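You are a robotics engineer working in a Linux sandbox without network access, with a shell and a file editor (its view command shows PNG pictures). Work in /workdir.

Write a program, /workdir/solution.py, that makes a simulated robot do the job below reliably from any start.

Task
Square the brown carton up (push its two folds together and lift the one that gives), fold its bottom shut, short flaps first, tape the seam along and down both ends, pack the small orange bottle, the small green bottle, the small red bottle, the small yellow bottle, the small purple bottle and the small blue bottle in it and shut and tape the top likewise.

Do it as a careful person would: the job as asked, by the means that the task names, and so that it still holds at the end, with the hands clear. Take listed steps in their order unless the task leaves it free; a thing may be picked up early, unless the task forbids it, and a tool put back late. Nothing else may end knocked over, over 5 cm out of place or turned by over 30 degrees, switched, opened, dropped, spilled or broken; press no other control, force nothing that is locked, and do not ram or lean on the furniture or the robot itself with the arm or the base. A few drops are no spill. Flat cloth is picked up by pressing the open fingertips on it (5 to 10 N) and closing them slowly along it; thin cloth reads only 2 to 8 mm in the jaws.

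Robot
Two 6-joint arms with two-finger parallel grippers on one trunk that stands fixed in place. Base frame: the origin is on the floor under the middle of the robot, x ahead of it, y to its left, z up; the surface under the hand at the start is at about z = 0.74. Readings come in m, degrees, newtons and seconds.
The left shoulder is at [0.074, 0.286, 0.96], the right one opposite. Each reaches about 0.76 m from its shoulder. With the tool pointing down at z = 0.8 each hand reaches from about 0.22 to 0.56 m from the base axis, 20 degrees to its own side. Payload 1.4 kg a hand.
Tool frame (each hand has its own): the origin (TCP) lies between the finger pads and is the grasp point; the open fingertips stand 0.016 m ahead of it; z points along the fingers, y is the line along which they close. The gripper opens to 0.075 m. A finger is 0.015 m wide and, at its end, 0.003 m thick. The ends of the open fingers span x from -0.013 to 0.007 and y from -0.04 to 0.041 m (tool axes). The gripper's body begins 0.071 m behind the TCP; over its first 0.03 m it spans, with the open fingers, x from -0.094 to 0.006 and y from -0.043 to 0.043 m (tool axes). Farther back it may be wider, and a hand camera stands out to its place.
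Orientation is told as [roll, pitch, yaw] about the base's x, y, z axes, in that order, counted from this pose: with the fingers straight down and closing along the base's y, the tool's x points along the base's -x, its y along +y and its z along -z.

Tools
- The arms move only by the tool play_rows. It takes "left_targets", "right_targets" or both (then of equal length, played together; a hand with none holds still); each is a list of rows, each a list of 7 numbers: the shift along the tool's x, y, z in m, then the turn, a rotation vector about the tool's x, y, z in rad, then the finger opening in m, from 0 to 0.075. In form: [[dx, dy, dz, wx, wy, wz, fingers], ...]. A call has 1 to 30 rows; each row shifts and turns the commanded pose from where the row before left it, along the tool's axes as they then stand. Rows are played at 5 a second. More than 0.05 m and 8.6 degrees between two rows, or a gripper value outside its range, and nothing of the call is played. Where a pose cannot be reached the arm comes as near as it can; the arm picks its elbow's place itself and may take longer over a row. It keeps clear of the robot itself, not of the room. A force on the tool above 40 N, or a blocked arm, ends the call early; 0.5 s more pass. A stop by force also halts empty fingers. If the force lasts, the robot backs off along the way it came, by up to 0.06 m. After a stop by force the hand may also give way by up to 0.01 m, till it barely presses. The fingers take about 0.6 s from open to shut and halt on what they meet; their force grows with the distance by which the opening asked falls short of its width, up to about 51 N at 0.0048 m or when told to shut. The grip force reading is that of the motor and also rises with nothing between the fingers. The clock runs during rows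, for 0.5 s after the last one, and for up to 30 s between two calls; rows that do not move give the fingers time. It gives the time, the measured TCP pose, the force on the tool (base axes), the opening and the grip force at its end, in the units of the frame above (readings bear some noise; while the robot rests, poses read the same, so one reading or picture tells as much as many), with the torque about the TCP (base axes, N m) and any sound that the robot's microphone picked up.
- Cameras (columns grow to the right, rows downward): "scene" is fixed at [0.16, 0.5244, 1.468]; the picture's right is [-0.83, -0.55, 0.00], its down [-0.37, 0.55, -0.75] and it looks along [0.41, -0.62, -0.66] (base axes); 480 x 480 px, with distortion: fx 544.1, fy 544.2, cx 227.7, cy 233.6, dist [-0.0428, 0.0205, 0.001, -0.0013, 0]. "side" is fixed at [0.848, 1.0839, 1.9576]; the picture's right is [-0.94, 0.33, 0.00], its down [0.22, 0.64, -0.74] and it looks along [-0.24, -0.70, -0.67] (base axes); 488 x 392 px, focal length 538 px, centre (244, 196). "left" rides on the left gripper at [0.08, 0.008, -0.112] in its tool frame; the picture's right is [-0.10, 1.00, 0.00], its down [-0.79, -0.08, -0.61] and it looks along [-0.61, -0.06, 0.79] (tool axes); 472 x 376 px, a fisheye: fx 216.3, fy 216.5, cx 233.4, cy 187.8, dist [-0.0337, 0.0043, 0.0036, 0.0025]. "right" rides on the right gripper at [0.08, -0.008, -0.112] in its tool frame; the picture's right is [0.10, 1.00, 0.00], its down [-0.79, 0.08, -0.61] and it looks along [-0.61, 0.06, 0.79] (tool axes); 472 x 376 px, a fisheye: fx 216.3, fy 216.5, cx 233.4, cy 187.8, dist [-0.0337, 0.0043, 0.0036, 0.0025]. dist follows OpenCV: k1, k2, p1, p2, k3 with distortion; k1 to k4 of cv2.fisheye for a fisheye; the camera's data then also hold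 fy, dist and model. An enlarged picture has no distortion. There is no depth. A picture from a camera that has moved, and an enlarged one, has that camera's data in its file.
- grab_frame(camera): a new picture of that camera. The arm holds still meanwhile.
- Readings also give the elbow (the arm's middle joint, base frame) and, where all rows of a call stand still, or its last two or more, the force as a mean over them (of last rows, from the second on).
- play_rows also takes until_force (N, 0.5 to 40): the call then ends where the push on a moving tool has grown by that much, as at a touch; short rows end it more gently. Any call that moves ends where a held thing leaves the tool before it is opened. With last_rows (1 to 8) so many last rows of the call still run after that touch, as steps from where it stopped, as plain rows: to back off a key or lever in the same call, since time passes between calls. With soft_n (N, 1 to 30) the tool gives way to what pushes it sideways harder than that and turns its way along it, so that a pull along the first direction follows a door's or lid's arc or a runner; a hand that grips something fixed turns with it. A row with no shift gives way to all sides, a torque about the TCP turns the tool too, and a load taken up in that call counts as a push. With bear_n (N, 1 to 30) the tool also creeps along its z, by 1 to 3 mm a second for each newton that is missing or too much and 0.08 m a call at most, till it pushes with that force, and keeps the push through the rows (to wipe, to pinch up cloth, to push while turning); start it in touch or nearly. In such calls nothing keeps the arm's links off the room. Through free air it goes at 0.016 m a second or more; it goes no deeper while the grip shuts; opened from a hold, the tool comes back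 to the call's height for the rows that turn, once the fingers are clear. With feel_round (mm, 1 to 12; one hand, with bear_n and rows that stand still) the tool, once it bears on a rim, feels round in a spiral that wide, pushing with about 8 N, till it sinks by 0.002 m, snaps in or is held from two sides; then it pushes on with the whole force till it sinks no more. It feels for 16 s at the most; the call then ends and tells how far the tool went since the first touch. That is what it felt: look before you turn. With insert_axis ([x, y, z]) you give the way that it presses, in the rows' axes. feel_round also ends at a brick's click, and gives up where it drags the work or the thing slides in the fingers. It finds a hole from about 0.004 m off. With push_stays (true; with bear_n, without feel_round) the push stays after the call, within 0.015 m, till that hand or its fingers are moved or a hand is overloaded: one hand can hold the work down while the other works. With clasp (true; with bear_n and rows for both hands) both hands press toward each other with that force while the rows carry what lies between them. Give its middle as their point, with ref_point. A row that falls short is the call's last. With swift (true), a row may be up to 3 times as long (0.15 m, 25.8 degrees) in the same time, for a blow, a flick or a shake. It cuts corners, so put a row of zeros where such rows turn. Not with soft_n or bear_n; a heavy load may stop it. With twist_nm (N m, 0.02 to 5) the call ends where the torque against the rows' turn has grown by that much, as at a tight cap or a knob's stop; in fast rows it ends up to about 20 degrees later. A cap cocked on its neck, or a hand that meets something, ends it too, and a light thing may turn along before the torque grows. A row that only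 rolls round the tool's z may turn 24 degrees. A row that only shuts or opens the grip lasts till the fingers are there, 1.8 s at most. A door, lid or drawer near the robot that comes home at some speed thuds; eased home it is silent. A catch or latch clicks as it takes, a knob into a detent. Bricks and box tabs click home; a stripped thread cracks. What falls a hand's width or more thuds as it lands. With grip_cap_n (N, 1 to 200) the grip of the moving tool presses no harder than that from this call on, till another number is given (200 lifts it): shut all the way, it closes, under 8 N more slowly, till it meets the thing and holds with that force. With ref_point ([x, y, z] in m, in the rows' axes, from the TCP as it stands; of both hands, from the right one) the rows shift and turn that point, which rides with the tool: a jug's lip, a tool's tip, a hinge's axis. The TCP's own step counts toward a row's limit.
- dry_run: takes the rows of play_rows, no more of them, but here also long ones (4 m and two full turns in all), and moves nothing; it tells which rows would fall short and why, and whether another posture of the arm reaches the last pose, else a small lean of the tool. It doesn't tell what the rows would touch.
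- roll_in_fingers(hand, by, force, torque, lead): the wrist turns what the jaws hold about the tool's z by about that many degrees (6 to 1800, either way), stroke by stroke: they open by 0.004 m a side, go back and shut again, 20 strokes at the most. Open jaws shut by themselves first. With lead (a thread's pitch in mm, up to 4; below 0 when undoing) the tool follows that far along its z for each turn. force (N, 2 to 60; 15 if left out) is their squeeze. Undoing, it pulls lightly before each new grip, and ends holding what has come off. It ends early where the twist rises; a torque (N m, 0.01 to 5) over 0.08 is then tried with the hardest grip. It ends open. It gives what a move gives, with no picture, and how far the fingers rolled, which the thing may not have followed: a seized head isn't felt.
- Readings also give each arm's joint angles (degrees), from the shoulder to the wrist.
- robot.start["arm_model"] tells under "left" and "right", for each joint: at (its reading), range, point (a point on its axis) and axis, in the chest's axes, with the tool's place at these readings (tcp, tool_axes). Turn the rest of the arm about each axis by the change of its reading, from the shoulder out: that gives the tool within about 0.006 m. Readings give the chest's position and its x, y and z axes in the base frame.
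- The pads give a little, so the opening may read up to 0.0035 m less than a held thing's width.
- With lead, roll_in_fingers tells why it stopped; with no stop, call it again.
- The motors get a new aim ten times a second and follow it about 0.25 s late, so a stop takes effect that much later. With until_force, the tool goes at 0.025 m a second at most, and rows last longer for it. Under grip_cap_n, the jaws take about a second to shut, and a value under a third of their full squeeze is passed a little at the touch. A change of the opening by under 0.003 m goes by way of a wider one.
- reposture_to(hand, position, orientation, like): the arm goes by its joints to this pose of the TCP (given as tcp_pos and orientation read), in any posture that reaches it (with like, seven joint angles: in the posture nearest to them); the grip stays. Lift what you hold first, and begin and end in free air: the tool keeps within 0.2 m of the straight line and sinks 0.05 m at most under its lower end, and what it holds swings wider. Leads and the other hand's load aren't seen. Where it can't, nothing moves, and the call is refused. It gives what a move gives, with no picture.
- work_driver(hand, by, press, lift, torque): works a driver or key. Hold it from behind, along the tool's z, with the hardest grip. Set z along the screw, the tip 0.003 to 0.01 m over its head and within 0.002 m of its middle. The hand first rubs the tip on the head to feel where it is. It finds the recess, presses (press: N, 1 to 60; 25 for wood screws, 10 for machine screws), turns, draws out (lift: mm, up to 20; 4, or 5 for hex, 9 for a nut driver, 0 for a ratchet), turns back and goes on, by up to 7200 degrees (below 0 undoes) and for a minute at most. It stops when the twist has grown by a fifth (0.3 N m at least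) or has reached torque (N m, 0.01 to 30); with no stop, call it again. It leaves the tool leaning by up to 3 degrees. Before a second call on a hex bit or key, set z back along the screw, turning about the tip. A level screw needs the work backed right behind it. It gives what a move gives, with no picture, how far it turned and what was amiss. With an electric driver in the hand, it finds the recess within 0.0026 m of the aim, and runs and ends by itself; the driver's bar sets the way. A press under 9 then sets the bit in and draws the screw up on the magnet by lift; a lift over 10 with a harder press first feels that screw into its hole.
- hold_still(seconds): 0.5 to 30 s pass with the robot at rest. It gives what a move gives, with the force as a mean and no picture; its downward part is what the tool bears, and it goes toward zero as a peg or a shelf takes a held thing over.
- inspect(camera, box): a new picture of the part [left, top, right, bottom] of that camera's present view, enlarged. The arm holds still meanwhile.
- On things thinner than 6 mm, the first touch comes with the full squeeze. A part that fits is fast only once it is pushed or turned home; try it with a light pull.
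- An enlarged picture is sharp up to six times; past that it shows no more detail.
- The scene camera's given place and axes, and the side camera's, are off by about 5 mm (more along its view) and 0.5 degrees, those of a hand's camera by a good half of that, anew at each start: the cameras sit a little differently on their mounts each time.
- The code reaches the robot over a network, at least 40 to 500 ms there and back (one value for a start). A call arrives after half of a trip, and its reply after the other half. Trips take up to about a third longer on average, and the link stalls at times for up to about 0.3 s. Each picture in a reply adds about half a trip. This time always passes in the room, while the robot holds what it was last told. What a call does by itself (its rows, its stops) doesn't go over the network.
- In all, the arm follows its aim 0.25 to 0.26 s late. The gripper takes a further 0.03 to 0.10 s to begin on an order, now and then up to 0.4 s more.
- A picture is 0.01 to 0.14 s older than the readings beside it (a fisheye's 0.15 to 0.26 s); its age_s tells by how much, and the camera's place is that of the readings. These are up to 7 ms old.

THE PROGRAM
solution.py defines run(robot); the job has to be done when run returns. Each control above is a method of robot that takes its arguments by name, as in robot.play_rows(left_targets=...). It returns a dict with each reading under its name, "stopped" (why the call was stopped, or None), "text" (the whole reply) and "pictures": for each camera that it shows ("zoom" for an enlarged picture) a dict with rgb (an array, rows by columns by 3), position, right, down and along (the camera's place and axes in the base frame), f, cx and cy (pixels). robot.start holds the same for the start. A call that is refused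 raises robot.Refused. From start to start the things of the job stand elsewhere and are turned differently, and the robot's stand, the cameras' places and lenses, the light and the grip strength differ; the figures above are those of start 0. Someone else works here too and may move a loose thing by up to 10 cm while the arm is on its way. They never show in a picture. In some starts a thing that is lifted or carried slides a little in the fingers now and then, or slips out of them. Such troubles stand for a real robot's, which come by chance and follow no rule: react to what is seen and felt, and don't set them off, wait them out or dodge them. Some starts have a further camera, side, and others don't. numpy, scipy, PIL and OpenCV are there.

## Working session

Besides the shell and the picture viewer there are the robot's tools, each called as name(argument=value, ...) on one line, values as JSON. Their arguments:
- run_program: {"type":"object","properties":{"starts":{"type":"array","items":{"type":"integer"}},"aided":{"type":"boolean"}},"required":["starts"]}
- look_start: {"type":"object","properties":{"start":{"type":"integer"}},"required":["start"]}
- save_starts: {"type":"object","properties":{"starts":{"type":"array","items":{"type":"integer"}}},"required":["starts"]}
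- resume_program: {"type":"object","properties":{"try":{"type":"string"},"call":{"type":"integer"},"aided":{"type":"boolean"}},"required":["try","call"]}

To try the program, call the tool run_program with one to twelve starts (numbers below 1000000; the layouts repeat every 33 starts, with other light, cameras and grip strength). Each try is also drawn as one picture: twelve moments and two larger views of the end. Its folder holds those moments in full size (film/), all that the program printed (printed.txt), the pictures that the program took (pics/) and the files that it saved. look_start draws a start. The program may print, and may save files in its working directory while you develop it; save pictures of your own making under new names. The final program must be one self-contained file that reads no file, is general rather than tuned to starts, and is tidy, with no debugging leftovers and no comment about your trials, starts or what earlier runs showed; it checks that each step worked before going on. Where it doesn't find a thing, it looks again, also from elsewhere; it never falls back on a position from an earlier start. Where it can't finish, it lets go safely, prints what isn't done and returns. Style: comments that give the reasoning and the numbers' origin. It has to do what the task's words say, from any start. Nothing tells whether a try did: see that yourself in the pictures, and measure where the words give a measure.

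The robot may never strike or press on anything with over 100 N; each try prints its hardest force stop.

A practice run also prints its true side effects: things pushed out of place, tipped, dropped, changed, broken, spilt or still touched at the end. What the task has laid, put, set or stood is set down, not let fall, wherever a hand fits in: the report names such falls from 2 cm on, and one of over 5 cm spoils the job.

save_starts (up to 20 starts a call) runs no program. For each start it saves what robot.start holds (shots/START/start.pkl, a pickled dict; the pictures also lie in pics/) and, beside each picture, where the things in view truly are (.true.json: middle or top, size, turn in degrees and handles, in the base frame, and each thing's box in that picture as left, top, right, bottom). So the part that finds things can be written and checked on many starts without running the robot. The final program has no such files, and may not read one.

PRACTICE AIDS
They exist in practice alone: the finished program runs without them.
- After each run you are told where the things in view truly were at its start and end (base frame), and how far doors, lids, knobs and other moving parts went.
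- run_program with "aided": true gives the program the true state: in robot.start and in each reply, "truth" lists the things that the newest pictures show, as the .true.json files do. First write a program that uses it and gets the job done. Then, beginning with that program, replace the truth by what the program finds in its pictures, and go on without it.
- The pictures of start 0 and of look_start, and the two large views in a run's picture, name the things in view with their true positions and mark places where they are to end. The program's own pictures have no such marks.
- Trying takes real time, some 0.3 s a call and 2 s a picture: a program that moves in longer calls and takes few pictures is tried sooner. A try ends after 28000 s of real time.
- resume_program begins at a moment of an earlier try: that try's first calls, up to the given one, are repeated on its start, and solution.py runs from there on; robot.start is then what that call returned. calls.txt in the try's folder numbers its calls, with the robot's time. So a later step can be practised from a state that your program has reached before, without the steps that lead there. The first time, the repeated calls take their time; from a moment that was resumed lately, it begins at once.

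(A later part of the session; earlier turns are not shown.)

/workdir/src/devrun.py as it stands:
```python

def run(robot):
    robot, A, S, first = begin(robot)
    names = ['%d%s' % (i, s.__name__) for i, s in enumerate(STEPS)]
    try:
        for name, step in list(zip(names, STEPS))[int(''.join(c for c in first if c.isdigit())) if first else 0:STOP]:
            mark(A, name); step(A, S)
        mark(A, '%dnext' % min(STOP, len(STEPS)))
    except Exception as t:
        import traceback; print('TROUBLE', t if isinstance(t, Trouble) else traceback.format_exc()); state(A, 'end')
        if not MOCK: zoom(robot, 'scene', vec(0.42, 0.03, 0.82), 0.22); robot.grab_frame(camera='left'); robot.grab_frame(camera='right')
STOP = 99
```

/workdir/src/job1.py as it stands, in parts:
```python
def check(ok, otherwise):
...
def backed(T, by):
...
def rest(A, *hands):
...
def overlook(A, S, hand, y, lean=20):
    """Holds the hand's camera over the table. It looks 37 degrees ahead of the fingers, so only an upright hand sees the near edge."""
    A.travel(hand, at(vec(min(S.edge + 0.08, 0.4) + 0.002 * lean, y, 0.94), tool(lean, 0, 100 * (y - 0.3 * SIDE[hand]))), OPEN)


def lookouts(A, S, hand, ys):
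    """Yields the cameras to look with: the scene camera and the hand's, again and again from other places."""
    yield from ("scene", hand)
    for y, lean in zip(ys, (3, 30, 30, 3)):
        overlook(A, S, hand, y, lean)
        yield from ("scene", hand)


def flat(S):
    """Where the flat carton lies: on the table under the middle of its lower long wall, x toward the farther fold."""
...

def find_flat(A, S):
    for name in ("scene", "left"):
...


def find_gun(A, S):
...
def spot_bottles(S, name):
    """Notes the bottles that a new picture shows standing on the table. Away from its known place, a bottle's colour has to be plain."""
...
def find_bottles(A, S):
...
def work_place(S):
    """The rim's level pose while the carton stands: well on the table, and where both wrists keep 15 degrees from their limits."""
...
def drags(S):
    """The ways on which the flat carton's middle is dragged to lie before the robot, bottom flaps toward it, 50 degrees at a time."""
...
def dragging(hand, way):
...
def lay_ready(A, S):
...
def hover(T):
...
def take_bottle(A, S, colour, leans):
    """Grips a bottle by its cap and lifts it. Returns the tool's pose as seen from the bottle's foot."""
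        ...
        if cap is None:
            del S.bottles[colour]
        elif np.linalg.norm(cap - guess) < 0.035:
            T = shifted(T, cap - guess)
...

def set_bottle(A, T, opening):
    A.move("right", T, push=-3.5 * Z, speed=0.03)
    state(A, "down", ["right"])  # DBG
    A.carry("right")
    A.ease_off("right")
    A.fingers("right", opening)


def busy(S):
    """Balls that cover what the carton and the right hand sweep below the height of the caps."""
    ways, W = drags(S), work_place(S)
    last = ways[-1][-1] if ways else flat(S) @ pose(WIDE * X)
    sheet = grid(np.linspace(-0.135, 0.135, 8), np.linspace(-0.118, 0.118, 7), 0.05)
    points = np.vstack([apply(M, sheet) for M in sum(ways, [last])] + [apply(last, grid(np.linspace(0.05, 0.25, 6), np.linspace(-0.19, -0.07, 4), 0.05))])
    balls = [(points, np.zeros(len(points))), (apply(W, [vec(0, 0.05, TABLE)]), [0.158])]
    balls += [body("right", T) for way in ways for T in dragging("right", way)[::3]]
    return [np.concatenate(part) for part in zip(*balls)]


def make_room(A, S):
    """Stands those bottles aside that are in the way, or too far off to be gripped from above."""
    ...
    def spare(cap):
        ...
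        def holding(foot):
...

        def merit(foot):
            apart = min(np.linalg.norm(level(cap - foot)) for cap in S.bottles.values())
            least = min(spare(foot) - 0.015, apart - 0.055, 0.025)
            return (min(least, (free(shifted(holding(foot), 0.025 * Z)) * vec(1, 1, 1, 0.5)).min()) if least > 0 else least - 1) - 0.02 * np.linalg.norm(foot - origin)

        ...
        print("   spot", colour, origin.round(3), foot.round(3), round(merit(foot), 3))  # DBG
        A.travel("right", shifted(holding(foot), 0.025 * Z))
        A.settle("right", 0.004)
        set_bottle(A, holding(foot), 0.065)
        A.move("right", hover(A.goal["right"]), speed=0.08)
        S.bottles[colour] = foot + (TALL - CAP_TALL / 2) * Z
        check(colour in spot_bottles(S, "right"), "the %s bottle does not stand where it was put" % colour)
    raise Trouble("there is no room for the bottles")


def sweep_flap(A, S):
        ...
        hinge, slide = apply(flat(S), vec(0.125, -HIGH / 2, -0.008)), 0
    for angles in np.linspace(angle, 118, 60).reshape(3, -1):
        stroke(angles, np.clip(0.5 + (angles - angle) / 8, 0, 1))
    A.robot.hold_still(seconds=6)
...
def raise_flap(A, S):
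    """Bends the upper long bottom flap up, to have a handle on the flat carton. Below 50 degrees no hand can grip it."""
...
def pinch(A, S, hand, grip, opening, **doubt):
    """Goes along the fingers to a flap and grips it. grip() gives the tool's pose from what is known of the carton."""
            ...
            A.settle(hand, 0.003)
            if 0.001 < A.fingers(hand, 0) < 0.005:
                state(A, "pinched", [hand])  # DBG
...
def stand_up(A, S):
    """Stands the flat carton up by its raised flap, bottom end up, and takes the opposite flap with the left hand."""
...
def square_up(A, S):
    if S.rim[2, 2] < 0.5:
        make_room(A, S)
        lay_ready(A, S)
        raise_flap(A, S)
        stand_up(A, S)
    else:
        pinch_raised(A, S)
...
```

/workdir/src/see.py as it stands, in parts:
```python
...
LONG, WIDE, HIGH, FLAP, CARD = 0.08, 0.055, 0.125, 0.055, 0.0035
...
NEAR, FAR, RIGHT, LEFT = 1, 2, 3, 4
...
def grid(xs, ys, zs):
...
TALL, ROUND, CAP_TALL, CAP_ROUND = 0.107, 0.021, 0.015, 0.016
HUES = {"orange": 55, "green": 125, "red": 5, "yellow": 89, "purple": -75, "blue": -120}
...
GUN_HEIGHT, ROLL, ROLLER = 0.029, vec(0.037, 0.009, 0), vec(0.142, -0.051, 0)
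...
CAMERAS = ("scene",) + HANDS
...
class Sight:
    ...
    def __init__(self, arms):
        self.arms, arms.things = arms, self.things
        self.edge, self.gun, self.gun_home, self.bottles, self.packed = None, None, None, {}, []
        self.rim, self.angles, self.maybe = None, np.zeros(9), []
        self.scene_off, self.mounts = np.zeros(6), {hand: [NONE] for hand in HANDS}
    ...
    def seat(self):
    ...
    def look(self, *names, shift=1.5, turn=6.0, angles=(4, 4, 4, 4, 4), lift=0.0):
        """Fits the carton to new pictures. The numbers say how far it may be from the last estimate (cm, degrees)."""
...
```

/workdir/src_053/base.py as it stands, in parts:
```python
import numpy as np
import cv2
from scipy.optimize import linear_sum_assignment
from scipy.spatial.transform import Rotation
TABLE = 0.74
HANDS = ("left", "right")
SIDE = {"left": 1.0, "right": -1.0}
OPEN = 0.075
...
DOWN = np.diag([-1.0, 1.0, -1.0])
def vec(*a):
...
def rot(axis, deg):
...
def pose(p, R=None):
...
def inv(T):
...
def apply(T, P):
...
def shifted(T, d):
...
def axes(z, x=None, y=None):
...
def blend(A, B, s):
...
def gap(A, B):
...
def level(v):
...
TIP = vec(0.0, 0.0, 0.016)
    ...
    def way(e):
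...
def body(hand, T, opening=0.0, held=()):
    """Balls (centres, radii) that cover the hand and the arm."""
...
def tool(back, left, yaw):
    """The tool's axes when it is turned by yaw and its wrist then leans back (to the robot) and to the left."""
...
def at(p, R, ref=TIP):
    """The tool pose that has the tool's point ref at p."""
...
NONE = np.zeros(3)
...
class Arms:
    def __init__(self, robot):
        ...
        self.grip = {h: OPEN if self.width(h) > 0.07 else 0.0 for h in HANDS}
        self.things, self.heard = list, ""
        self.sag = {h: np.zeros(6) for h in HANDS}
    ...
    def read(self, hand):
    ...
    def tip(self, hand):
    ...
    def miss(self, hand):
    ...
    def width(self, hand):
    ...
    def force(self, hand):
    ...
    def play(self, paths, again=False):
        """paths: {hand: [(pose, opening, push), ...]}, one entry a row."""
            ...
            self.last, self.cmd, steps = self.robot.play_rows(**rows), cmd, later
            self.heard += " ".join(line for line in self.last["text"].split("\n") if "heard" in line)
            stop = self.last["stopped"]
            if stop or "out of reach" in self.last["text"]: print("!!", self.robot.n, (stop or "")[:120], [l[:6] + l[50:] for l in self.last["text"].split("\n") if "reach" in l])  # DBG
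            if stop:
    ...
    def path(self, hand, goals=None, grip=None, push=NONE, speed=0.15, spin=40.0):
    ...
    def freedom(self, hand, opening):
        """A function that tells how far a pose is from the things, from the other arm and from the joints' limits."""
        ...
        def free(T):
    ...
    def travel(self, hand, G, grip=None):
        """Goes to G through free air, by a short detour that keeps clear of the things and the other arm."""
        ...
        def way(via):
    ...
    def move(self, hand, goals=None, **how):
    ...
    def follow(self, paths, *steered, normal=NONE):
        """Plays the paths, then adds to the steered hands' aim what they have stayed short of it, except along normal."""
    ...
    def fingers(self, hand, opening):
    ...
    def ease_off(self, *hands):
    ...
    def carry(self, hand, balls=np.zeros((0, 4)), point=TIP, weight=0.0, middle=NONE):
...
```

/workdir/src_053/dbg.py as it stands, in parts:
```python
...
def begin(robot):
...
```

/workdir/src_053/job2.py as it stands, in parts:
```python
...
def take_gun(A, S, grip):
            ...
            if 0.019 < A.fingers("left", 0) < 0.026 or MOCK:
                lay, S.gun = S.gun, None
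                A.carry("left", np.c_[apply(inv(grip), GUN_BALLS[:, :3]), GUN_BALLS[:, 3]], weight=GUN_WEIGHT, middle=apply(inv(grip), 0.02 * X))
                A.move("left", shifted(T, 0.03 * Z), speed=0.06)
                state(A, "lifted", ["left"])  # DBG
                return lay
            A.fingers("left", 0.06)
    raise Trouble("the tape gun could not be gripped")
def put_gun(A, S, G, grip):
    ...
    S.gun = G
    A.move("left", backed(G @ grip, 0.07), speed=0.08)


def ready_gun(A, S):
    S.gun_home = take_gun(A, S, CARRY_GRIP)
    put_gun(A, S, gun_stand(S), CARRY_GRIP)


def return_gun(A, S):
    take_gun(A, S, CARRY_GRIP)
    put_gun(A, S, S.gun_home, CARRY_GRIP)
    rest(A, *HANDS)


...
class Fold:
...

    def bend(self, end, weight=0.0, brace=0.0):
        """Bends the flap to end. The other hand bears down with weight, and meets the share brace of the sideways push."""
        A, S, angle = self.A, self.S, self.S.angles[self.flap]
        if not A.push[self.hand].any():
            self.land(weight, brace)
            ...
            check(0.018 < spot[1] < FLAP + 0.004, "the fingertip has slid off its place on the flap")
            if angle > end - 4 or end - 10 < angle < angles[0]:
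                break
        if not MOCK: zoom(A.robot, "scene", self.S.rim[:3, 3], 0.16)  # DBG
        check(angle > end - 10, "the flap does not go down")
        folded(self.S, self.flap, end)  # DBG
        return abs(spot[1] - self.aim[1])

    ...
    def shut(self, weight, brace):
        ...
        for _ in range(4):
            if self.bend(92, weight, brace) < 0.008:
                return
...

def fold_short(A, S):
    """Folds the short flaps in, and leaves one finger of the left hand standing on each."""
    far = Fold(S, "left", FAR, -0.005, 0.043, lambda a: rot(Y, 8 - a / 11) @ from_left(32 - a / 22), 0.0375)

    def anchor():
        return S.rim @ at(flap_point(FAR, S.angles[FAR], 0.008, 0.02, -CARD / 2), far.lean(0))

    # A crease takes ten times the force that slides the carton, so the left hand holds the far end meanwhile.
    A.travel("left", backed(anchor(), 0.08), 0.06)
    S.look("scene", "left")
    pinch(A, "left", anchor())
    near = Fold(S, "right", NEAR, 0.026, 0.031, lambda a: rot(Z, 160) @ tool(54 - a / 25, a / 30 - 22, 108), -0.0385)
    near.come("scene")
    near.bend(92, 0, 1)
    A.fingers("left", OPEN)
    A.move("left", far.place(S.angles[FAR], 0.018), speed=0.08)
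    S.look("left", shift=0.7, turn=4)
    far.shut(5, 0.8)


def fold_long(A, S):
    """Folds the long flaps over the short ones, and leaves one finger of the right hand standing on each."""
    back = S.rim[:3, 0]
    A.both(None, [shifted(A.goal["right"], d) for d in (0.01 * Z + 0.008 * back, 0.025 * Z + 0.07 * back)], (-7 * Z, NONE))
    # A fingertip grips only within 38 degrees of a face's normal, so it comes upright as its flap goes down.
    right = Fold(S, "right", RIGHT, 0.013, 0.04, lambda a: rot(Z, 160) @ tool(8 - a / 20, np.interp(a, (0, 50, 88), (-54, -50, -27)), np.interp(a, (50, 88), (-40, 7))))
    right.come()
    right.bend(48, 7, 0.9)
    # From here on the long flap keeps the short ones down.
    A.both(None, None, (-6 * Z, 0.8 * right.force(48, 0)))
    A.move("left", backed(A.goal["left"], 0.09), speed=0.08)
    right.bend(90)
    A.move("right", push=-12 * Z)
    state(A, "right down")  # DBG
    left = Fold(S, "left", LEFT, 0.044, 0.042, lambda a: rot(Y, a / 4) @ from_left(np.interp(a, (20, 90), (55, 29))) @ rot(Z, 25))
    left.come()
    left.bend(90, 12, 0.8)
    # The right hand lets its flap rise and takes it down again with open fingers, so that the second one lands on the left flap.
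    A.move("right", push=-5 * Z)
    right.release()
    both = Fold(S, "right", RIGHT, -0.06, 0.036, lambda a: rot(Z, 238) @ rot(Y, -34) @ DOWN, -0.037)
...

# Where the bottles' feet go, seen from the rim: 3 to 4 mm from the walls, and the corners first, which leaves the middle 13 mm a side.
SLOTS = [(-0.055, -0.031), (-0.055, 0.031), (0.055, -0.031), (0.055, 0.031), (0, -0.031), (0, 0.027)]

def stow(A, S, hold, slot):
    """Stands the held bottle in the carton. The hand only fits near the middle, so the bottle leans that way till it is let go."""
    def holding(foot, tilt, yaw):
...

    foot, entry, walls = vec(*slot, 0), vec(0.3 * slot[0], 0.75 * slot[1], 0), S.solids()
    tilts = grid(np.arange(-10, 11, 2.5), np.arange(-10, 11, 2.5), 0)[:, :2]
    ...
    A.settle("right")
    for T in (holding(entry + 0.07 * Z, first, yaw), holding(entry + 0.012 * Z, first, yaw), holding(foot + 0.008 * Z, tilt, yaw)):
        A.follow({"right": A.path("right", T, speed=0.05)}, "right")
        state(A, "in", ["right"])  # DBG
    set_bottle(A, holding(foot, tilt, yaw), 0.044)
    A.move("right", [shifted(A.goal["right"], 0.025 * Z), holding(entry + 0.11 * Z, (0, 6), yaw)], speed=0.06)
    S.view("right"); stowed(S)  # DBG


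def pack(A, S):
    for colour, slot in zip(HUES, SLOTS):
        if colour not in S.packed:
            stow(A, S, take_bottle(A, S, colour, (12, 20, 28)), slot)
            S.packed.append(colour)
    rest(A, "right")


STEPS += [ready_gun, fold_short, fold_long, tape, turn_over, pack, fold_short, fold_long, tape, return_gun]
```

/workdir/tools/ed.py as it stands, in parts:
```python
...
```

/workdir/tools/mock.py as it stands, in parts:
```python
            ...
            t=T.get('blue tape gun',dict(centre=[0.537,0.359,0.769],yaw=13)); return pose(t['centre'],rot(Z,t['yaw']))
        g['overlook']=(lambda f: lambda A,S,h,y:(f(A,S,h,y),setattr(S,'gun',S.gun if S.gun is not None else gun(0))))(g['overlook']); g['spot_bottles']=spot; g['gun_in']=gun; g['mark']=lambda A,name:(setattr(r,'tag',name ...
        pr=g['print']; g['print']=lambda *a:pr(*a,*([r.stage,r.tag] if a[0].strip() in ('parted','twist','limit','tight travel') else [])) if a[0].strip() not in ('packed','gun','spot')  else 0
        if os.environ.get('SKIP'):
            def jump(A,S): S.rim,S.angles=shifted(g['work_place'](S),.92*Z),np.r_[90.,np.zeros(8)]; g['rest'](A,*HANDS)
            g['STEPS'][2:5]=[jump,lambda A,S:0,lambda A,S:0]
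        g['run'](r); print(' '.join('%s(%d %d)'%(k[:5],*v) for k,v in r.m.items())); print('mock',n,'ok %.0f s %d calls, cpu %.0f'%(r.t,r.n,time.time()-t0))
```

```bash
cd /workdir/tools; cat > /tmp/e1.py <<'EOF'
from ed import ed
import re
ed('see.py', '''        self.edge, self.gun, self.gun_home, self.bottles, self.packed = None, None, None, {}, []
''', '''        self.edge, self.gun, self.gun_home, self.bottles, self.packed, self.taken = None, None, None, {}, [], {}
''')
ed('job1.py',
'''    A.travel(hand, at(vec(min(S.edge + 0.08, 0.4) + 0.002 * lean, y, 0.94), tool(lean, 0, 100 * (y - 0.3 * SIDE[hand]))), OPEN)
''', '''    T, free = at(vec(min(S.edge + 0.08, 0.4) + 0.002 * lean, y, 0.94), tool(lean, 0, 100 * (y - 0.3 * SIDE[hand]))), A.freedom(hand, OPEN)
    places = [shifted(T, d) for d in grid(0, SIDE[hand] * vec(0, 0.06, 0.12), (0, 0.04, 0.08))]
    A.travel(hand, max(places, key=lambda T: min(free(T).min(), 0.02)), OPEN)
''',
'''                del S.bottles[colour]
                A.carry("right", np.c_''', '''                S.taken["right"] = colour, S.bottles.pop(colour), T
                A.carry("right", np.c_''',
'''def set_bottle(A, T, opening):
    A.move("right", T, push=-3.5 * Z, speed=0.03)
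    state(A, "down", ["right"])  # DBG
    A.carry("right")
    A.ease_off("right")
    A.fingers("right", opening)
''', '''def set_bottle(A, T, opening):
    A.move("right", T, push=-3.5 * Z, speed=0.03)
    state(A, "down", ["right"])  # DBG
    check(A.miss("right")[2] > -0.014, "the bottle does not go down")
    A.carry("right")
    A.ease_off("right")
    A.fingers("right", opening)


def stand_bottle(A, S, colour, cap, T):
    """Stands the held bottle on the table, where the tool's pose T puts its cap."""
    A.travel("right", shifted(T, 0.025 * Z))
    A.settle("right", 0.004)
    set_bottle(A, T, 0.065)
    S.bottles[colour] = cap
    A.move("right", hover(A.goal["right"]), speed=0.08)
    check(colour in spot_bottles(S, "right"), "the %s bottle does not stand where it was put" % colour)
''',
'''        A.travel("right", shifted(holding(foot), 0.025 * Z))
        A.settle("right", 0.004)
        set_bottle(A, holding(foot), 0.065)
        A.move("right", hover(A.goal["right"]), speed=0.08)
        S.bottles[colour] = foot + (TALL - CAP_TALL / 2) * Z
        check(colour in spot_bottles(S, "right"), "the %s bottle does not stand where it was put" % colour)
''', '''        stand_bottle(A, S, colour, foot + (TALL - CAP_TALL / 2) * Z, holding(foot))
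''',
'''    ways, W = drags(S), work_place(S)
    last = ways[-1][-1] if ways else flat(S) @ pose(WIDE * X)
    sheet = grid(np.linspace(-0.135, 0.135, 8), np.linspace(-0.118, 0.118, 7), 0.05)
    points = np.vstack([apply(M, sheet) for M in sum(ways, [last])] + [apply(last, grid(np.linspace(0.05, 0.25, 6), np.linspace(-0.19, -0.07, 4), 0.05))])
    balls = [(points, np.zeros(len(points))), (apply(W, [vec(0, 0.05, TABLE)]), [0.158])]
    balls += [body("right", T) for way in ways for T in dragging("right", way)[::3]]
''', '''    balls = [(apply(work_place(S), [vec(0, 0.05, TABLE)]), [0.158])]
    if lies_flat(S):
        ways = drags(S)
        last = ways[-1][-1] if ways else flat(S) @ pose(WIDE * X)
        sheet = grid(np.linspace(-0.135, 0.135, 8), np.linspace(-0.118, 0.118, 7), 0.05)
        grip = grid(np.linspace(0.05, 0.25, 6), np.linspace(-0.19, -0.07, 4), 0.05)
        balls += [(P, np.zeros(len(P))) for P in [apply(last, grip)] + [apply(M, sheet) for M in sum(ways, [last])]]
        balls += [body("right", T) for way in ways for T in dragging("right", way)[::3]]
''',
'''def find_flat(A, S):''', '''def lies_flat(S):
    return S.angles[0] < 45 and S.rim[2, 2] < 0.5


def find_flat(A, S):''',
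'''            apart = min(np.linalg.norm(level(cap - foot)) for cap in S.bottles.values())
            least = min(spare(foot) - 0.015, apart - 0.055, 0.025)
''', '''            least = min(spare(foot) - 0.015, 0.025, *(np.linalg.norm(level(cap - foot)) - 0.055 for cap in S.bottles.values()))
''',
'''    for angles in np.linspace(angle, 118, 60).reshape(3, -1):
''', '''    S.angles[RIGHT] = -30
    for angles in np.linspace(angle, 118, 60).reshape(3, -1):
''',
'''    if S.rim[2, 2] < 0.5:
        make_room(A, S)
        lay_ready(A, S)
        raise_flap(A, S)
        stand_up(A, S)
''', '''    if lies_flat(S):
        make_room(A, S)
        lay_ready(A, S)
        raise_flap(A, S)
        mark(A, "1raised")  # DBG
        stand_up(A, S)
''')
ed('job2.py',
'''                lay, S.gun = S.gun, None
''', '''                S.gun, S.gun_home, S.taken["left"] = None, S.gun if S.gun_home is None else S.gun_home, (S.gun, grip)
''',
'''                return lay
''', '''                return
''',
'''    A.move("left", backed(G @ grip, 0.07), speed=0.08)


def ready_gun(A, S):
    S.gun_home = take_gun(A, S, CARRY_GRIP)
    put_gun(A, S, gun_stand(S), CARRY_GRIP)


def return_gun(A, S):
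    take_gun(A, S, CARRY_GRIP)
    put_gun(A, S, S.gun_home, CARRY_GRIP)
    rest(A, *HANDS)
''', '''    A.move("left", [backed(G @ grip, 0.05), shifted(backed(G @ grip, 0.05), 0.05 * Z)], speed=0.08)
    find_gun(A, S)


def ready_gun(A, S):
    if S.gun_home is None or (gap(S.gun, gun_stand(S)) > vec(0.03, 10)).any():
        take_gun(A, S, CARRY_GRIP)
        put_gun(A, S, gun_stand(S), CARRY_GRIP)


def return_gun(A, S):
    take_gun(A, S, CARRY_GRIP)
    put_gun(A, S, S.gun_home, CARRY_GRIP)
    check((gap(S.gun, S.gun_home) < vec(0.025, 15)).all(), "the tape gun is not back in its place")
    rest(A, *HANDS)
''',
'''    def bend(self, end, weight=0.0, brace=0.0):
        """Bends the flap to end. The other hand bears down with weight, and meets the share brace of the sideways push."""
        A, S, angle = self.A, self.S, self.S.angles[self.flap]
''', '''    def bend(self, least, end, weight=0.0, brace=0.0):
        """Bends the flap to end, or till it stalls past least. The other hand bears down with weight, and meets the share brace of the sideways push."""
        A, S, angle, stalls = self.A, self.S, self.S.angles[self.flap], 0
''',
'''            if angle > end - 4 or end - 10 < angle < angles[0]:
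                break
        if not MOCK: zoom(A.robot, "scene", self.S.rim[:3, 3], 0.16)  # DBG
        check(angle > end - 10, "the flap does not go down")
        folded(self.S, self.flap, end)  # DBG
''', '''            stalls = stalls + 1 if angle < angles[0] else 0
            if angle > end - 4 or stalls >= (1 if angle > least else 3):
                break
        check(angle > least, "the flap does not go down")
''',
'self.bend(92, weight, brace) < 0.008', 'self.bend(82, 92, weight, brace) < 0.008')
ed('job1.py', '''    yield from ("scene", hand)
    for y, lean in zip(ys, (3, 30, 30, 3)):
        overlook(A, S, hand, y, lean)
        yield from ("scene", hand)
''', '''    yield from (hand, "scene")
    for y, lean in zip(ys, (3, 30, 30, 3)):
        overlook(A, S, hand, y, lean)
        yield from (hand, "scene")
''')
s=open('/workdir/src/job2.py').read()
a=s.index('def fold_short'); b=s.index('# Where the bottles\' feet go')
s=s[:a]+'''def fold_short(A, S):
    """Folds the short flaps in, and leaves one finger of the left hand standing on each."""
    far = Fold(S, "left", FAR, -0.005, 0.043, lambda a: rot(Y, 8 - a / 11) @ from_left(32 - a / 22), 0.0375)
    near = Fold(S, "right", NEAR, 0.026, 0.031, lambda a: rot(Z, 160) @ tool(54 - a / 25, a / 30 - 22, 108), -0.0385)
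    # An upright flap takes ten times the force that slides the carton, so the left hand holds the far end meanwhile.
    anchored = S.angles[FAR] < 25
    if anchored:
        pinch(A, S, "left", lambda: S.rim @ at(flap_point(FAR, S.angles[FAR], 0.008, 0.02, -CARD / 2), far.lean(0)), 0.06)
    near.come("scene")
    near.bend(78, 92, 0, float(anchored))
    if anchored:
        A.fingers("left", OPEN)
        A.move("left", far.place(S.angles[FAR], 0.018), speed=0.08)
        S.look("left", shift=0.7, turn=4)
    else:
        far.come()
    far.shut(5, 0.8)
    back = S.rim[:3, 0]
    A.both(None, [shifted(A.goal["right"], d) for d in (0.01 * Z + 0.008 * back, 0.025 * Z + 0.07 * back)], (-7 * Z, NONE))


def right_fold(S):
    """A fingertip grips only within 38 degrees of a face's normal, so it comes upright as its flap goes down."""
    def lean(a):
        return rot(Z, 160) @ tool(8 - a / 20, np.interp(a, (0, 50, 88), (-54, -50, -27)), np.interp(a, (50, 88), (-40, 7)))

    return Fold(S, "right", RIGHT, 0.013, 0.04, lean)


def cover(A, S, right):
    """Bends the right long flap so far over the short ones that it keeps them down, and takes the left hand out from under it."""
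    # Short flaps that stand above the rim wedge the long one; fingers that are deeper than 0.015 m are in its way.
    for _ in range(4):
        S.angles[[NEAR, FAR]] = 100
        S.look("left", shift=0.7, turn=3, angles=(2, 6, 6, 2, 2))
        high = A.tip("left")[2] - S.rim[2, 3] + 0.009
        state(A, "sunk %.0f" % (high * 1000), ["left"])  # DBG
        if abs(high) < 0.0025:
            break
        A.move("left", shifted(A.goal["left"], -np.clip(1.3 * high, -0.006, 0.006) * Z), push=-7 * Z, speed=0.01)
    right.come()
    right.bend(26, 44, 7, 0.9)
    A.both(None, None, (-6 * Z, 0.8 * right.force(48, 0)))
    A.move("left", backed(A.goal["left"], 0.09), speed=0.08)


def fold_long(A, S, right):
    """Folds the long flaps flat, and leaves one finger of the right hand standing on each."""
    right.bend(68, 90)
    A.move("right", push=-12 * Z)
    S.angles[[NEAR, FAR, RIGHT]] = 90
    state(A, "right down")  # DBG
    left = Fold(S, "left", LEFT, 0.044, 0.042, lambda a: rot(Y, a / 4) @ from_left(np.interp(a, (20, 90), (55, 29))) @ rot(Z, 25))
    left.come()
    left.bend(68, 90, 12, 0.8)
    S.angles[LEFT] = 90
    # The right hand lets its flap rise and takes it down again with open fingers, so that the second one lands on the left flap.
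    A.move("right", push=-5 * Z)
    right.release()
    both = Fold(S, "right", RIGHT, -0.06, 0.036, lambda a: rot(Z, 238) @ rot(Y, -34) @ DOWN, -0.037)
    both.come()
    both.bend(68, 90, 8, 0.6)
    A.both(None, None, (-3 * Z, -13 * Z))
    A.move("left", shifted(A.goal["left"], 0.04 * Z), speed=0.04)
    state(A, "held")  # DBG
    check(is_shut(S, "scene", "left"), "the long flaps do not stay down under the right hand")


def is_shut(S, *cameras):
    """Looks whether the long flaps lie flat, or have sprung up."""
    guesses = [(S.rim, np.r_[S.angles[0], 90, 90, right, left, S.angles[5:]]) for right in (90, 52) for left in (90, 52)]
    S.angles, S.maybe = guesses[0][1], guesses[1:]
    S.look(*cameras, shift=1, turn=4, angles=(1, 0, 0, 6, 6))
    return S.angles[[RIGHT, LEFT]].min() > 75


def roll_tape(A, S):
    """Rolls one strip up the near end, along the seam and down the far end. Returns how often the tape was heard to rip off its roll."""
    seam = S.rim @ pose(NONE, rot(Z, 180))
    ahead, end, A.heard = seam[:3, 0], LONG + CARD + 0.012, []

    def gun(s, z, lean):
        return seam @ at(vec(s, 0, z), rot(Y, lean) @ np.column_stack([-Z, -X, Y]), ROLLER) @ WORK_GRIP

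    def roll(place, push, hold, face=None, speed=0.025):
        paths = {"left": A.path("left", gun(*place), push=push, speed=speed, spin=15), "right": A.path("right", push=hold)}
        try:
            A.play(paths) if face is None else A.follow(paths, "left", normal=face)
        except Trouble:
            # The tape ties the gun to the carton, so the stroke goes on after a stop.
            check(A.width("left") > 0.015, "the tape gun has slipped from the hand")
        state(A, "roll %s" % (apply(inv(seam), A.tip("left")) * 1000).round(), ["left"])  # DBG

    A.travel("left", gun(-end - 0.03, -0.06, -15))
    A.move("left", gun(-end - 0.01, -0.06, -15), speed=0.05)
    A.settle("left")
    roll((-end, -0.06, -15), 5.5 * ahead, -13 * Z - 3 * ahead, speed=0.02)
    for z in (-0.035, -0.01):
        roll((-end, z, -15), 5.5 * ahead + Z, -13 * Z - 3 * ahead, ahead)
    roll((-end, 0.018, -12), 2.5 * ahead + Z, -13 * Z)
    roll((-0.07, 0.022, -12), ahead, -13 * Z)
    A.trim["left"] = level(A.trim["left"])
    roll((-0.066, 0.016, -10), ahead - 8 * Z, -13 * Z, speed=0.02)
    roll((-0.052, 0.016, -10), 2 * ahead - 9 * Z, -13 * Z, Z)
    # The roller and the tape now hold the flaps, and the right hand makes way.
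    A.ease_off("right")
    A.move("right", backed(A.goal["right"], 0.04), speed=0.05)
    behind = seam @ at(vec(-0.02, -0.04, CARD), rot(Z, 70) @ rot(Y, -28) @ DOWN)
    A.travel("right", shifted(behind, 0.03 * Z - 0.08 * seam[:3, 1]), 0)
    for s, lean in ((-0.01, 5), (0.03, 15), (0.066, 52)):
        roll((s, 0.016, lean), 2 * ahead - 8 * Z, NONE, Z)
    A.travel("right", shifted(behind, 0.015 * Z))
    A.settle("right", 0.003)
    A.move("right", behind, push=-14 * Z, speed=0.03)
    for place in ((0.085, 0.014, 52), (end + 0.006, 0.008, 52)):
        roll(place, 2 * ahead - (5 if place[0] < end else 3) * Z, -14 * Z)
    roll((end + 0.004, -0.012, 52), -2 * Z, -14 * Z)
    A.trim["left"] = NONE
    roll((end, -0.018, 52), -6 * ahead - 2 * Z, 3 * ahead - 14 * Z, speed=0.02)
    for z in (-0.045, -0.067):
        roll((end, z, 54), -6 * ahead - 2 * Z, 3 * ahead - 14 * Z, ahead)
    # Drawn 0.1 m away from the wall with the gun tipped back, the tape parts at the blade.
    for off, lean in ((0.02, 45), (0.04, 35), (0.065, 25), (0.09, 20), (0.11, 15), (0.13, 5)):
        if off < 0.12 or A.heard[-1:] != ["snap"]:
            roll((end + off, -0.08 - off / 10, lean), NONE, -14 * Z, speed=0.03)
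    A.ease_off("right")
    A.move("right", backed(A.goal["right"], 0.05), speed=0.06)
    return A.heard.count("rip")


def tape(A, S):
    take_gun(A, S, WORK_GRIP)
    A.point["left"] = apply(inv(WORK_GRIP), ROLLER)
    S.look("scene", "right", shift=0.7, turn=4, angles=(1, 0, 0, 3, 3))
    rips = roll_tape(A, S)
    rest(A, "right")
    put_gun(A, S, gun_stand(S), WORK_GRIP)
    rest(A, "left")
    print("   heard", *A.heard)  # DBG
    if not MOCK: zoom(A.robot, "scene", S.rim[:3, 3], 0.13)  # DBG
    check(is_shut(S, "scene", "right"), "the tape does not hold the flaps")
    # The tape rips once for every 0.02 m, which makes 14 times over the seam and 0.055 m down each end.
    check(rips >= 12, "the strip of tape is too short")


def clasp(A, S, depth, roll=0.0, squeeze=4.5):
    """Takes the carton between the hands at depth under its rim, rolls it about that line, and brings it to the work place.

    The two fingertips of the open left hand turn it; the shut right hand is the bearing on the other side.
    """
    def middle():
        return pose(apply(S.rim, -depth * Z), axes(Z, y=-S.rim[:3, 1]))

    def hands(M, s, off=0.0):
        wall = (WIDE + CARD + off) * Y
        return (M @ at(wall + off * Z, rot(Y, roll * (s - 0.5)) @ rot(X, -54) @ axes(-Z, x=Y), TIP - 0.005 * X),
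                M @ at(off * Z - wall, rot(Y, roll * (s - 0.5) / 5 - 24) @ rot(X, 48) @ axes(-Z, x=Y), TIP + 0.005 * X))

    for _ in range(3):
        guess = middle()
        for hand, T, opening in zip(HANDS, hands(guess, 0, 0.03), (OPEN, 0)):
            A.travel(hand, T, opening)
        S.look(*CAMERAS, angles=(1, 2, 2, 2, 2))
        if gap(middle(), guess)[0] < 0.025:
            break
    start, end = middle(), work_place(S) @ pose(NONE, rot(Z, 180))
    A.both(*(shifted(T, -0.01 * Z) for T in hands(start, 0, 0.01)), speed=0.06)
    for hand in HANDS:
        A.settle(hand, 0.003)
    A.both(*hands(start, 0), np.outer((-1, 1), squeeze * start[:3, 1]), speed=0.02)
    state(A, "clasped")  # DBG
    grip, paths, S.maybe = inv(start) @ S.rim, {hand: [] for hand in HANDS}, [(S.rim, S.angles)]
    for s, lift in [(0, 0.004), (0, 0.008)] + [(s, 0.012) for s in np.linspace(0, 1, 21)] + [(1, 0.006), (1, 0), (1, -0.004)]:
        M = blend(start, shifted(end, start[2, 3] * Z), s)
        S.rim = M @ pose(NONE, rot(Y, roll * s)) @ grip
        S.seat()
        for hand, T in zip(HANDS, hands(shifted(middle(), lift * bool(roll) * Z), s)):
            paths[hand].append((T, A.grip[hand], -SIDE[hand] * squeeze * M[:3, 1]))
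    for part in (slice(0, 9), slice(9, 16), slice(16, 23), slice(23, None)):
        A.follow({hand: path[part] for hand, path in paths.items()}, *HANDS, normal=end[:3, 1])
    state(A, "rolled")  # DBG
    A.ease_off(*HANDS)
    A.both(*hands(middle(), 1, 0.03), speed=0.05)
    S.look(*CAMERAS, angles=(1, 2, 2, 2, 2))


def arrange(A, S):
    """Before each stage: the bottles have to be out of the way, and the carton where both hands reach round it."""
    rest(A, *HANDS)
    S.look("scene", "right", angles=(1, 3, 3, 3, 3))
    for name in ("scene", "right") if S.bottles else ():
        spot_bottles(S, name)
    make_room(A, S)
    for _ in range(2):
        if S.rim[2, 2] > 0.5 and (gap(S.rim, shifted(work_place(S), S.rim[2, 3] * Z)) > vec(0.035, 12)).any():
            # Till its bottom is taped, the carton folds up again under more than 4 N.
            clasp(A, S, 0.05, squeeze=4.5 if S.angles[5] > 45 else 2.5)


def shut(A, S):
    """Folds the upper end shut, short flaps first, and tapes it."""
    ready_gun(A, S)
    arrange(A, S)
    right = right_fold(S)
    if S.angles[RIGHT] < 35:
        fold_short(A, S)
        cover(A, S, right)
    else:
        right.come()
    fold_long(A, S, right)
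    tape(A, S)


def turn_over(A, S):
    """Stands the carton on its taped end, by two quarter turns: that is as far as the left wrist rolls."""
    if S.angles[5] < 45:
        S.rim, S.angles = S.rim @ pose(-HIGH * Z, rot(Y, 180)), np.r_[180 - S.angles[0], np.zeros(4), np.full(4, 90)]
    arrange(A, S)
    for _ in range(4):
        if S.rim[2, 2] < 0.5:
            clasp(A, S, 0.056 if S.rim[2, 2] < -0.5 else 0.045, -90)
    check(S.rim[2, 2] > 0.5, "the carton does not turn over")


'''+s[b:]
a=s.index('def pack(')
s=s[:a]+'''def pack(A, S):
    arrange(A, S)
    for colour in HUES:
        if colour not in S.packed:
            stow(A, S, take_bottle(A, S, colour, (12, 20, 28)), SLOTS[len(S.packed)])
            S.packed.append(colour)


def worked(step, A, *more):
    try:
        step(A, *more)
    except (Trouble, A.robot.Refused) as trouble:
        print("Trouble: %s." % trouble)
        troubled(A)  # DBG
        return False
    return True


def withdraw(A, hand):
    if 0.001 < A.width(hand) < 0.045:
        A.fingers(hand, 0.045)
    A.move(hand, shifted(backed(A.goal[hand], 0.03), 0.01 * Z), speed=0.06)


def let_go(A, S):
    """Frees the hands after a failed step. What they still carry goes back to where it was taken from."""
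    worked(Arms.ease_off, A, *HANDS)
    empty = [hand for hand in HANDS if not len(A.held[hand]) or A.width(hand) < 0.015]
    for hand in empty:
        A.carry(hand)
        worked(withdraw, A, hand)
    for hand, put in zip(HANDS, (put_gun, stand_bottle)):
        if hand not in empty:
            worked(put, A, S, *S.taken[hand])
    for hand in HANDS:
        if not len(A.held[hand]):
            worked(rest, A, hand)


def take_stock(A, S):
    """Looks how things stand after a failed step."""
    check(not any(len(A.held[hand]) for hand in HANDS), "a hand is not free")
    if not S.bottles and not S.packed:
        return
    # Let go, a folded flap springs back to 50 degrees, unless tape or a long flap keeps it down.
    sprung = np.r_[S.angles[0], S.angles[1:5].clip(max=50), S.angles[5:]]
    if sprung[RIGHT] > 25:
        sprung[[NEAR, FAR]] = 80
    S.angles, S.maybe = sprung, S.maybe + [(S.rim, S.angles)]
    doubt = (2, 0, 0, 18, 0) if lies_flat(S) else np.r_[8, 4 + sprung[1:5].clip(0, 40) / 4]
    worked(lambda A: S.look("scene", shift=3, turn=12, angles=doubt), A)
    for hand in HANDS:
        overlook(A, S, hand, 0.2 * SIDE[hand])
    S.look(*CAMERAS, shift=2, turn=8, angles=doubt)
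    find_gun(A, S)
    find_bottles(A, S)


STEPS = [("find the things", survey), ("square the carton up", square_up), ("shut and tape the bottom", shut), ("turn the carton over", turn_over),
         ("pack the bottles", pack), ("shut and tape the top", shut), ("put the tape gun back", return_gun)]


def achieved(step, A, S):
    for again in range(4):
        if (not again or worked(take_stock, A, S)) and worked(step, A, S):
            return True
        let_go(A, S)
    return False
'''
open('/workdir/src/job2.py','w').write(s)
ed('base.py', '''self.things, self.heard = list, ""''', '''self.things, self.heard = list, []''',
'''            self.heard += " ".join(line for line in self.last["text"].split("\\n") if "heard" in line)
''', '''            self.heard += [sound for line in self.last["text"].split("\\n") if "heard" in line for sound in re.findall(r"\\brip\\b|\\bsnap\\b", line)]
''', 'import numpy as np\nimport cv2\n', 'import re\n\nimport cv2\nimport numpy as np\n')
open('/workdir/src/devrun.py','w').write('''

def run(robot):
    robot, A, S, first = begin(robot)
    names = ['%d%s' % (i, s.__name__) for i, (_, s) in enumerate(STEPS)]
    try:
        for name, (_, step) in list(zip(names, STEPS))[int(''.join(c for c in first if c.isdigit())) if first else 0:STOP]:
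            mark(A, name)
            if not achieved(step, A, S): print('GAVE UP'); return
        mark(A, '%dnext' % min(STOP, len(STEPS)))
    except Exception as t:
        import traceback; print('CRASH', traceback.format_exc()); troubled(A)
STOP = 99
''')
s=open('/workdir/src/dbg.py').read()
s+='''def troubled(A):
    state(A, 'end')
    if not MOCK: zoom(A.robot, 'scene', vec(0.42, 0.03, 0.82), 0.22); A.robot.grab_frame(camera='left'); A.robot.grab_frame(camera='right')
'''
open('/workdir/src/dbg.py','w').write(s)
s=open('mock.py').read()
s=s.replace("g['STEPS'][2:5]=[jump,lambda A,S:0,lambda A,S:0]","g['STEPS'][1]=('',jump)").replace("def jump(A,S): S.rim","def jump(A,S): g['make_room'](A,S); S.rim").replace("lambda A,S,h,y:(f(A,S,h,y)","lambda A,S,h,*y:(f(A,S,h,*y)")
open('mock.py','w').write(s)
EOF
python3 /tmp/e1.py 2>&1 | tail -5 || true; PYTHONPATH=. python3 /tmp/e1.py 2>&1 | tail; grep -h "heard" /workdir/runs/053_start0/out.txt | sort | uniq -c
```

```text
Traceback (most recent call last):
  File "/tmp/e1.py", line 1, in <module>
    from ed import ed
ModuleNotFoundError: No module named 'ed'
     15       > heard: rip
      6       > heard: rip, rip
      1       > heard: rip, snap, rip
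      2       > heard: snap
      2       > heard: snap, rip
```

```bash
cd /workdir/tools; cat > /tmp/e2.py <<'EOF'
from ed import ed
ed('job2.py', '''def stow(A, S, hold, slot):
    """Stands the held bottle in the carton.''', '''def stow(A, S, colour, slot):
    """Stands a bottle in the carton.''',
'''    foot, entry, walls = vec(*slot, 0)''', '''    hold = take_bottle(A, S, colour, (12, 20, 28))
    foot, entry, walls = vec(*slot, 0)''',
'''    for T in (holding(entry + 0.07 * Z, first, yaw), holding(entry + 0.012 * Z, first, yaw), holding(foot + 0.008 * Z, tilt, yaw)):
        A.follow({"right": A.path("right", T, speed=0.05)}, "right")
        state(A, "in", ["right"])  # DBG
    set_bottle(A, holding(foot, tilt, yaw), 0.044)
''', '''    try:
        for T in (holding(entry + 0.07 * Z, first, yaw), holding(entry + 0.012 * Z, first, yaw), holding(foot + 0.008 * Z, tilt, yaw)):
            A.follow({"right": A.path("right", T, speed=0.05)}, "right")
            state(A, "in", ["right"])  # DBG
        set_bottle(A, holding(foot, tilt, yaw), 0.044)
    except Trouble:
        # A bottle that leaves the fingers between the walls is in the carton all the same.
        if 0.024 < A.width("right") < 0.04:
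            A.move("right", [holding(entry + z * Z, first / 2 + (0, 6), yaw) for z in (0.07, 0.15)], speed=0.06)
            raise
        A.carry("right")
    S.packed.append(colour)
''', '''            stow(A, S, take_bottle(A, S, colour, (12, 20, 28)), SLOTS[len(S.packed)])
            S.packed.append(colour)
''', '''            stow(A, S, colour, SLOTS[len(S.packed)])
''')
ed('job1.py', '''    A.carry("right")
    A.ease_off("right")
    A.fingers("right", opening)
''', '''    A.load["right"] = 0.0, NONE
    A.ease_off("right")
    A.fingers("right", opening)
    A.carry("right")
''', 'if 0.001 < A.fingers(hand, 0) < 0.005:', 'if 0.001 < A.fingers(hand, 0) < 0.005 or MOCK:')
EOF
PYTHONPATH=. python3 /tmp/e2.py; ./dev; time ./mm 0 26
```

```text
   call 44 after down: arms, plate, things [ 3. 80. 30.]
   parted 228 7 4 2shut fold 93 93 [-60.  36.]
   call 228 after fold 93 93 [-60.  36.]: arms, plate, things [  4.  87. 212.]
   call 232 after held: arms, plate, things [ 7. 88. 49.]
   twist 243 19 2shut lifted
   twist 244 19 2shut roll [-96.   0. -60.]
   twist 246 19 2shut roll [-95.   0. -35.]
   parted 251 3 4 2shut roll [-95.   0.  18.]
   call 251 after roll [-95.   0.  18.]: arms, plate, things [  4.  88. 126.]
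   heard
   stow (-0.055, -0.031) [-7.5  7.5] -20 [-5.   2.5] 1
   stow (-0.055, 0.031) [ 2.5 10. ] 80 [0. 5.] 6
   stow (0.055, -0.031) [-7.5 -2.5] -20 [-5.  0.] 4
   stow (0.055, 0.031) [ 10. -10.] 20 [ 7.5 -2.5] 2
   stow (0, -0.031) [-10.    2.5] 80 [-7.5  0. ] 9
   stow (0, 0.027) [2.5 5. ] 80 [0. 5.] 12
   call 491 after fold 95 95 [-5. 43.]: arms, plate, things [ 41.  13. 137.]
   call 493 after sunk 8: arms, plate, things [ 70.  13. 124.]
   call 544 after fold 93 93 [-60.  36.]: arms, plate, things [  6.  79. 141.]
   parted 546 8 4 5shut fold 93 93 [-60.  36.]
   call 546 after fold 93 93 [-60.  36.]: arms, plate, things [  4.  84. 174.]
   call 550 after held: arms, plate, things [ 6. 84. 49.]
   twist 561 19 5shut lifted
   twist 562 19 5shut roll [-95.  -0. -60.]
   twist 564 19 5shut roll [-95.  -0. -35.]
   call 567 after roll [-95.  -0. -10.]: arms, plate, things [  4.  85. 258.]
   parted 569 3 4 5shut roll [-96.  -0.  18.]
   call 569 after roll [-96.  -0.  18.]: arms, plate, things [  3.  85. 257.]
   heard
0surv(23 12) 1squa(38 17) 1rais(8 26) 2shut(18 13) 3turn(9 18) 4pack(21 11) 5shut(15 11) 6retu(21 17)
mock 0 ok 1015 s 498 calls, cpu 111
   parted 209 7 4 2shut fold 93 93 [-60.  36.]
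   call 209 after fold 93 93 [-60.  36.]: arms, plate, things [  4.  87. 210.]
   call 213 after held: arms, plate, things [ 7. 88. 49.]
   twist 224 19 2shut lifted
   twist 225 19 2shut roll [-95.   0. -60.]
   twist 227 19 2shut roll [-95.   0. -35.]
   parted 232 3 4 2shut roll [-95.   0.  18.]
   call 232 after roll [-95.   0.  18.]: arms, plate, things [  4.  88. 142.]
   heard
   stow (-0.055, -0.031) [-7.5  7.5] -20 [-5.   2.5] 1
   stow (-0.055, 0.031) [ 7.5 10. ] 80 [5. 5.] 8
   stow (0.055, -0.031) [-10.   -7.5] -20 [-7.5  2.5] 4
   stow (0.055, 0.031) [ 7.5 -2.5] 20 [5. 0.] 4
   stow (0, -0.031) [-7.5  0. ] -20 [-5.  0.] 4
   stow (0, 0.027) [2.5 5. ] 80 [0. 5.] 12
   call 472 after fold 95 95 [-5. 43.]: arms, plate, things [ 41.  13. 134.]
   call 474 after sunk 8: arms, plate, things [ 70.  13. 121.]
   call 525 after fold 93 93 [-60.  36.]: arms, plate, things [  6.  79. 141.]
   parted 527 8 4 5shut fold 93 93 [-60.  36.]
   call 527 after fold 93 93 [-60.  36.]: arms, plate, things [  4.  84. 174.]
   call 531 after held: arms, plate, things [ 6. 84. 49.]
   twist 542 19 5shut lifted
   twist 543 19 5shut roll [-95.  -0. -60.]
   twist 545 19 5shut roll [-95.  -0. -35.]
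   call 548 after roll [-95.  -0. -10.]: arms, plate, things [  4.  85. 266.]
   parted 550 3 4 5shut roll [-96.   0.  18.]
   call 550 after roll [-96.   0.  18.]: arms, plate, things [  3.  85. 265.]
   heard
0surv(21 5) 1squa(37 28) 1rais(8 22) 2shut(18 13) 3turn(9 18) 4pack(21 11) 5shut(15 11) 6retu(21 17)
mock 26 ok 993 s 484 calls, cpu 114
real	1m55.022s
user	3m41.994s
sys	0m0.711s
```

```bash
cd /workdir/tools; python3 -c "
from ed import ed
ed('job2.py','0.025 * Z + 0.07 * back','0.035 * Z + 0.066 * back')"; ./dev
```

```text
(no output)
```

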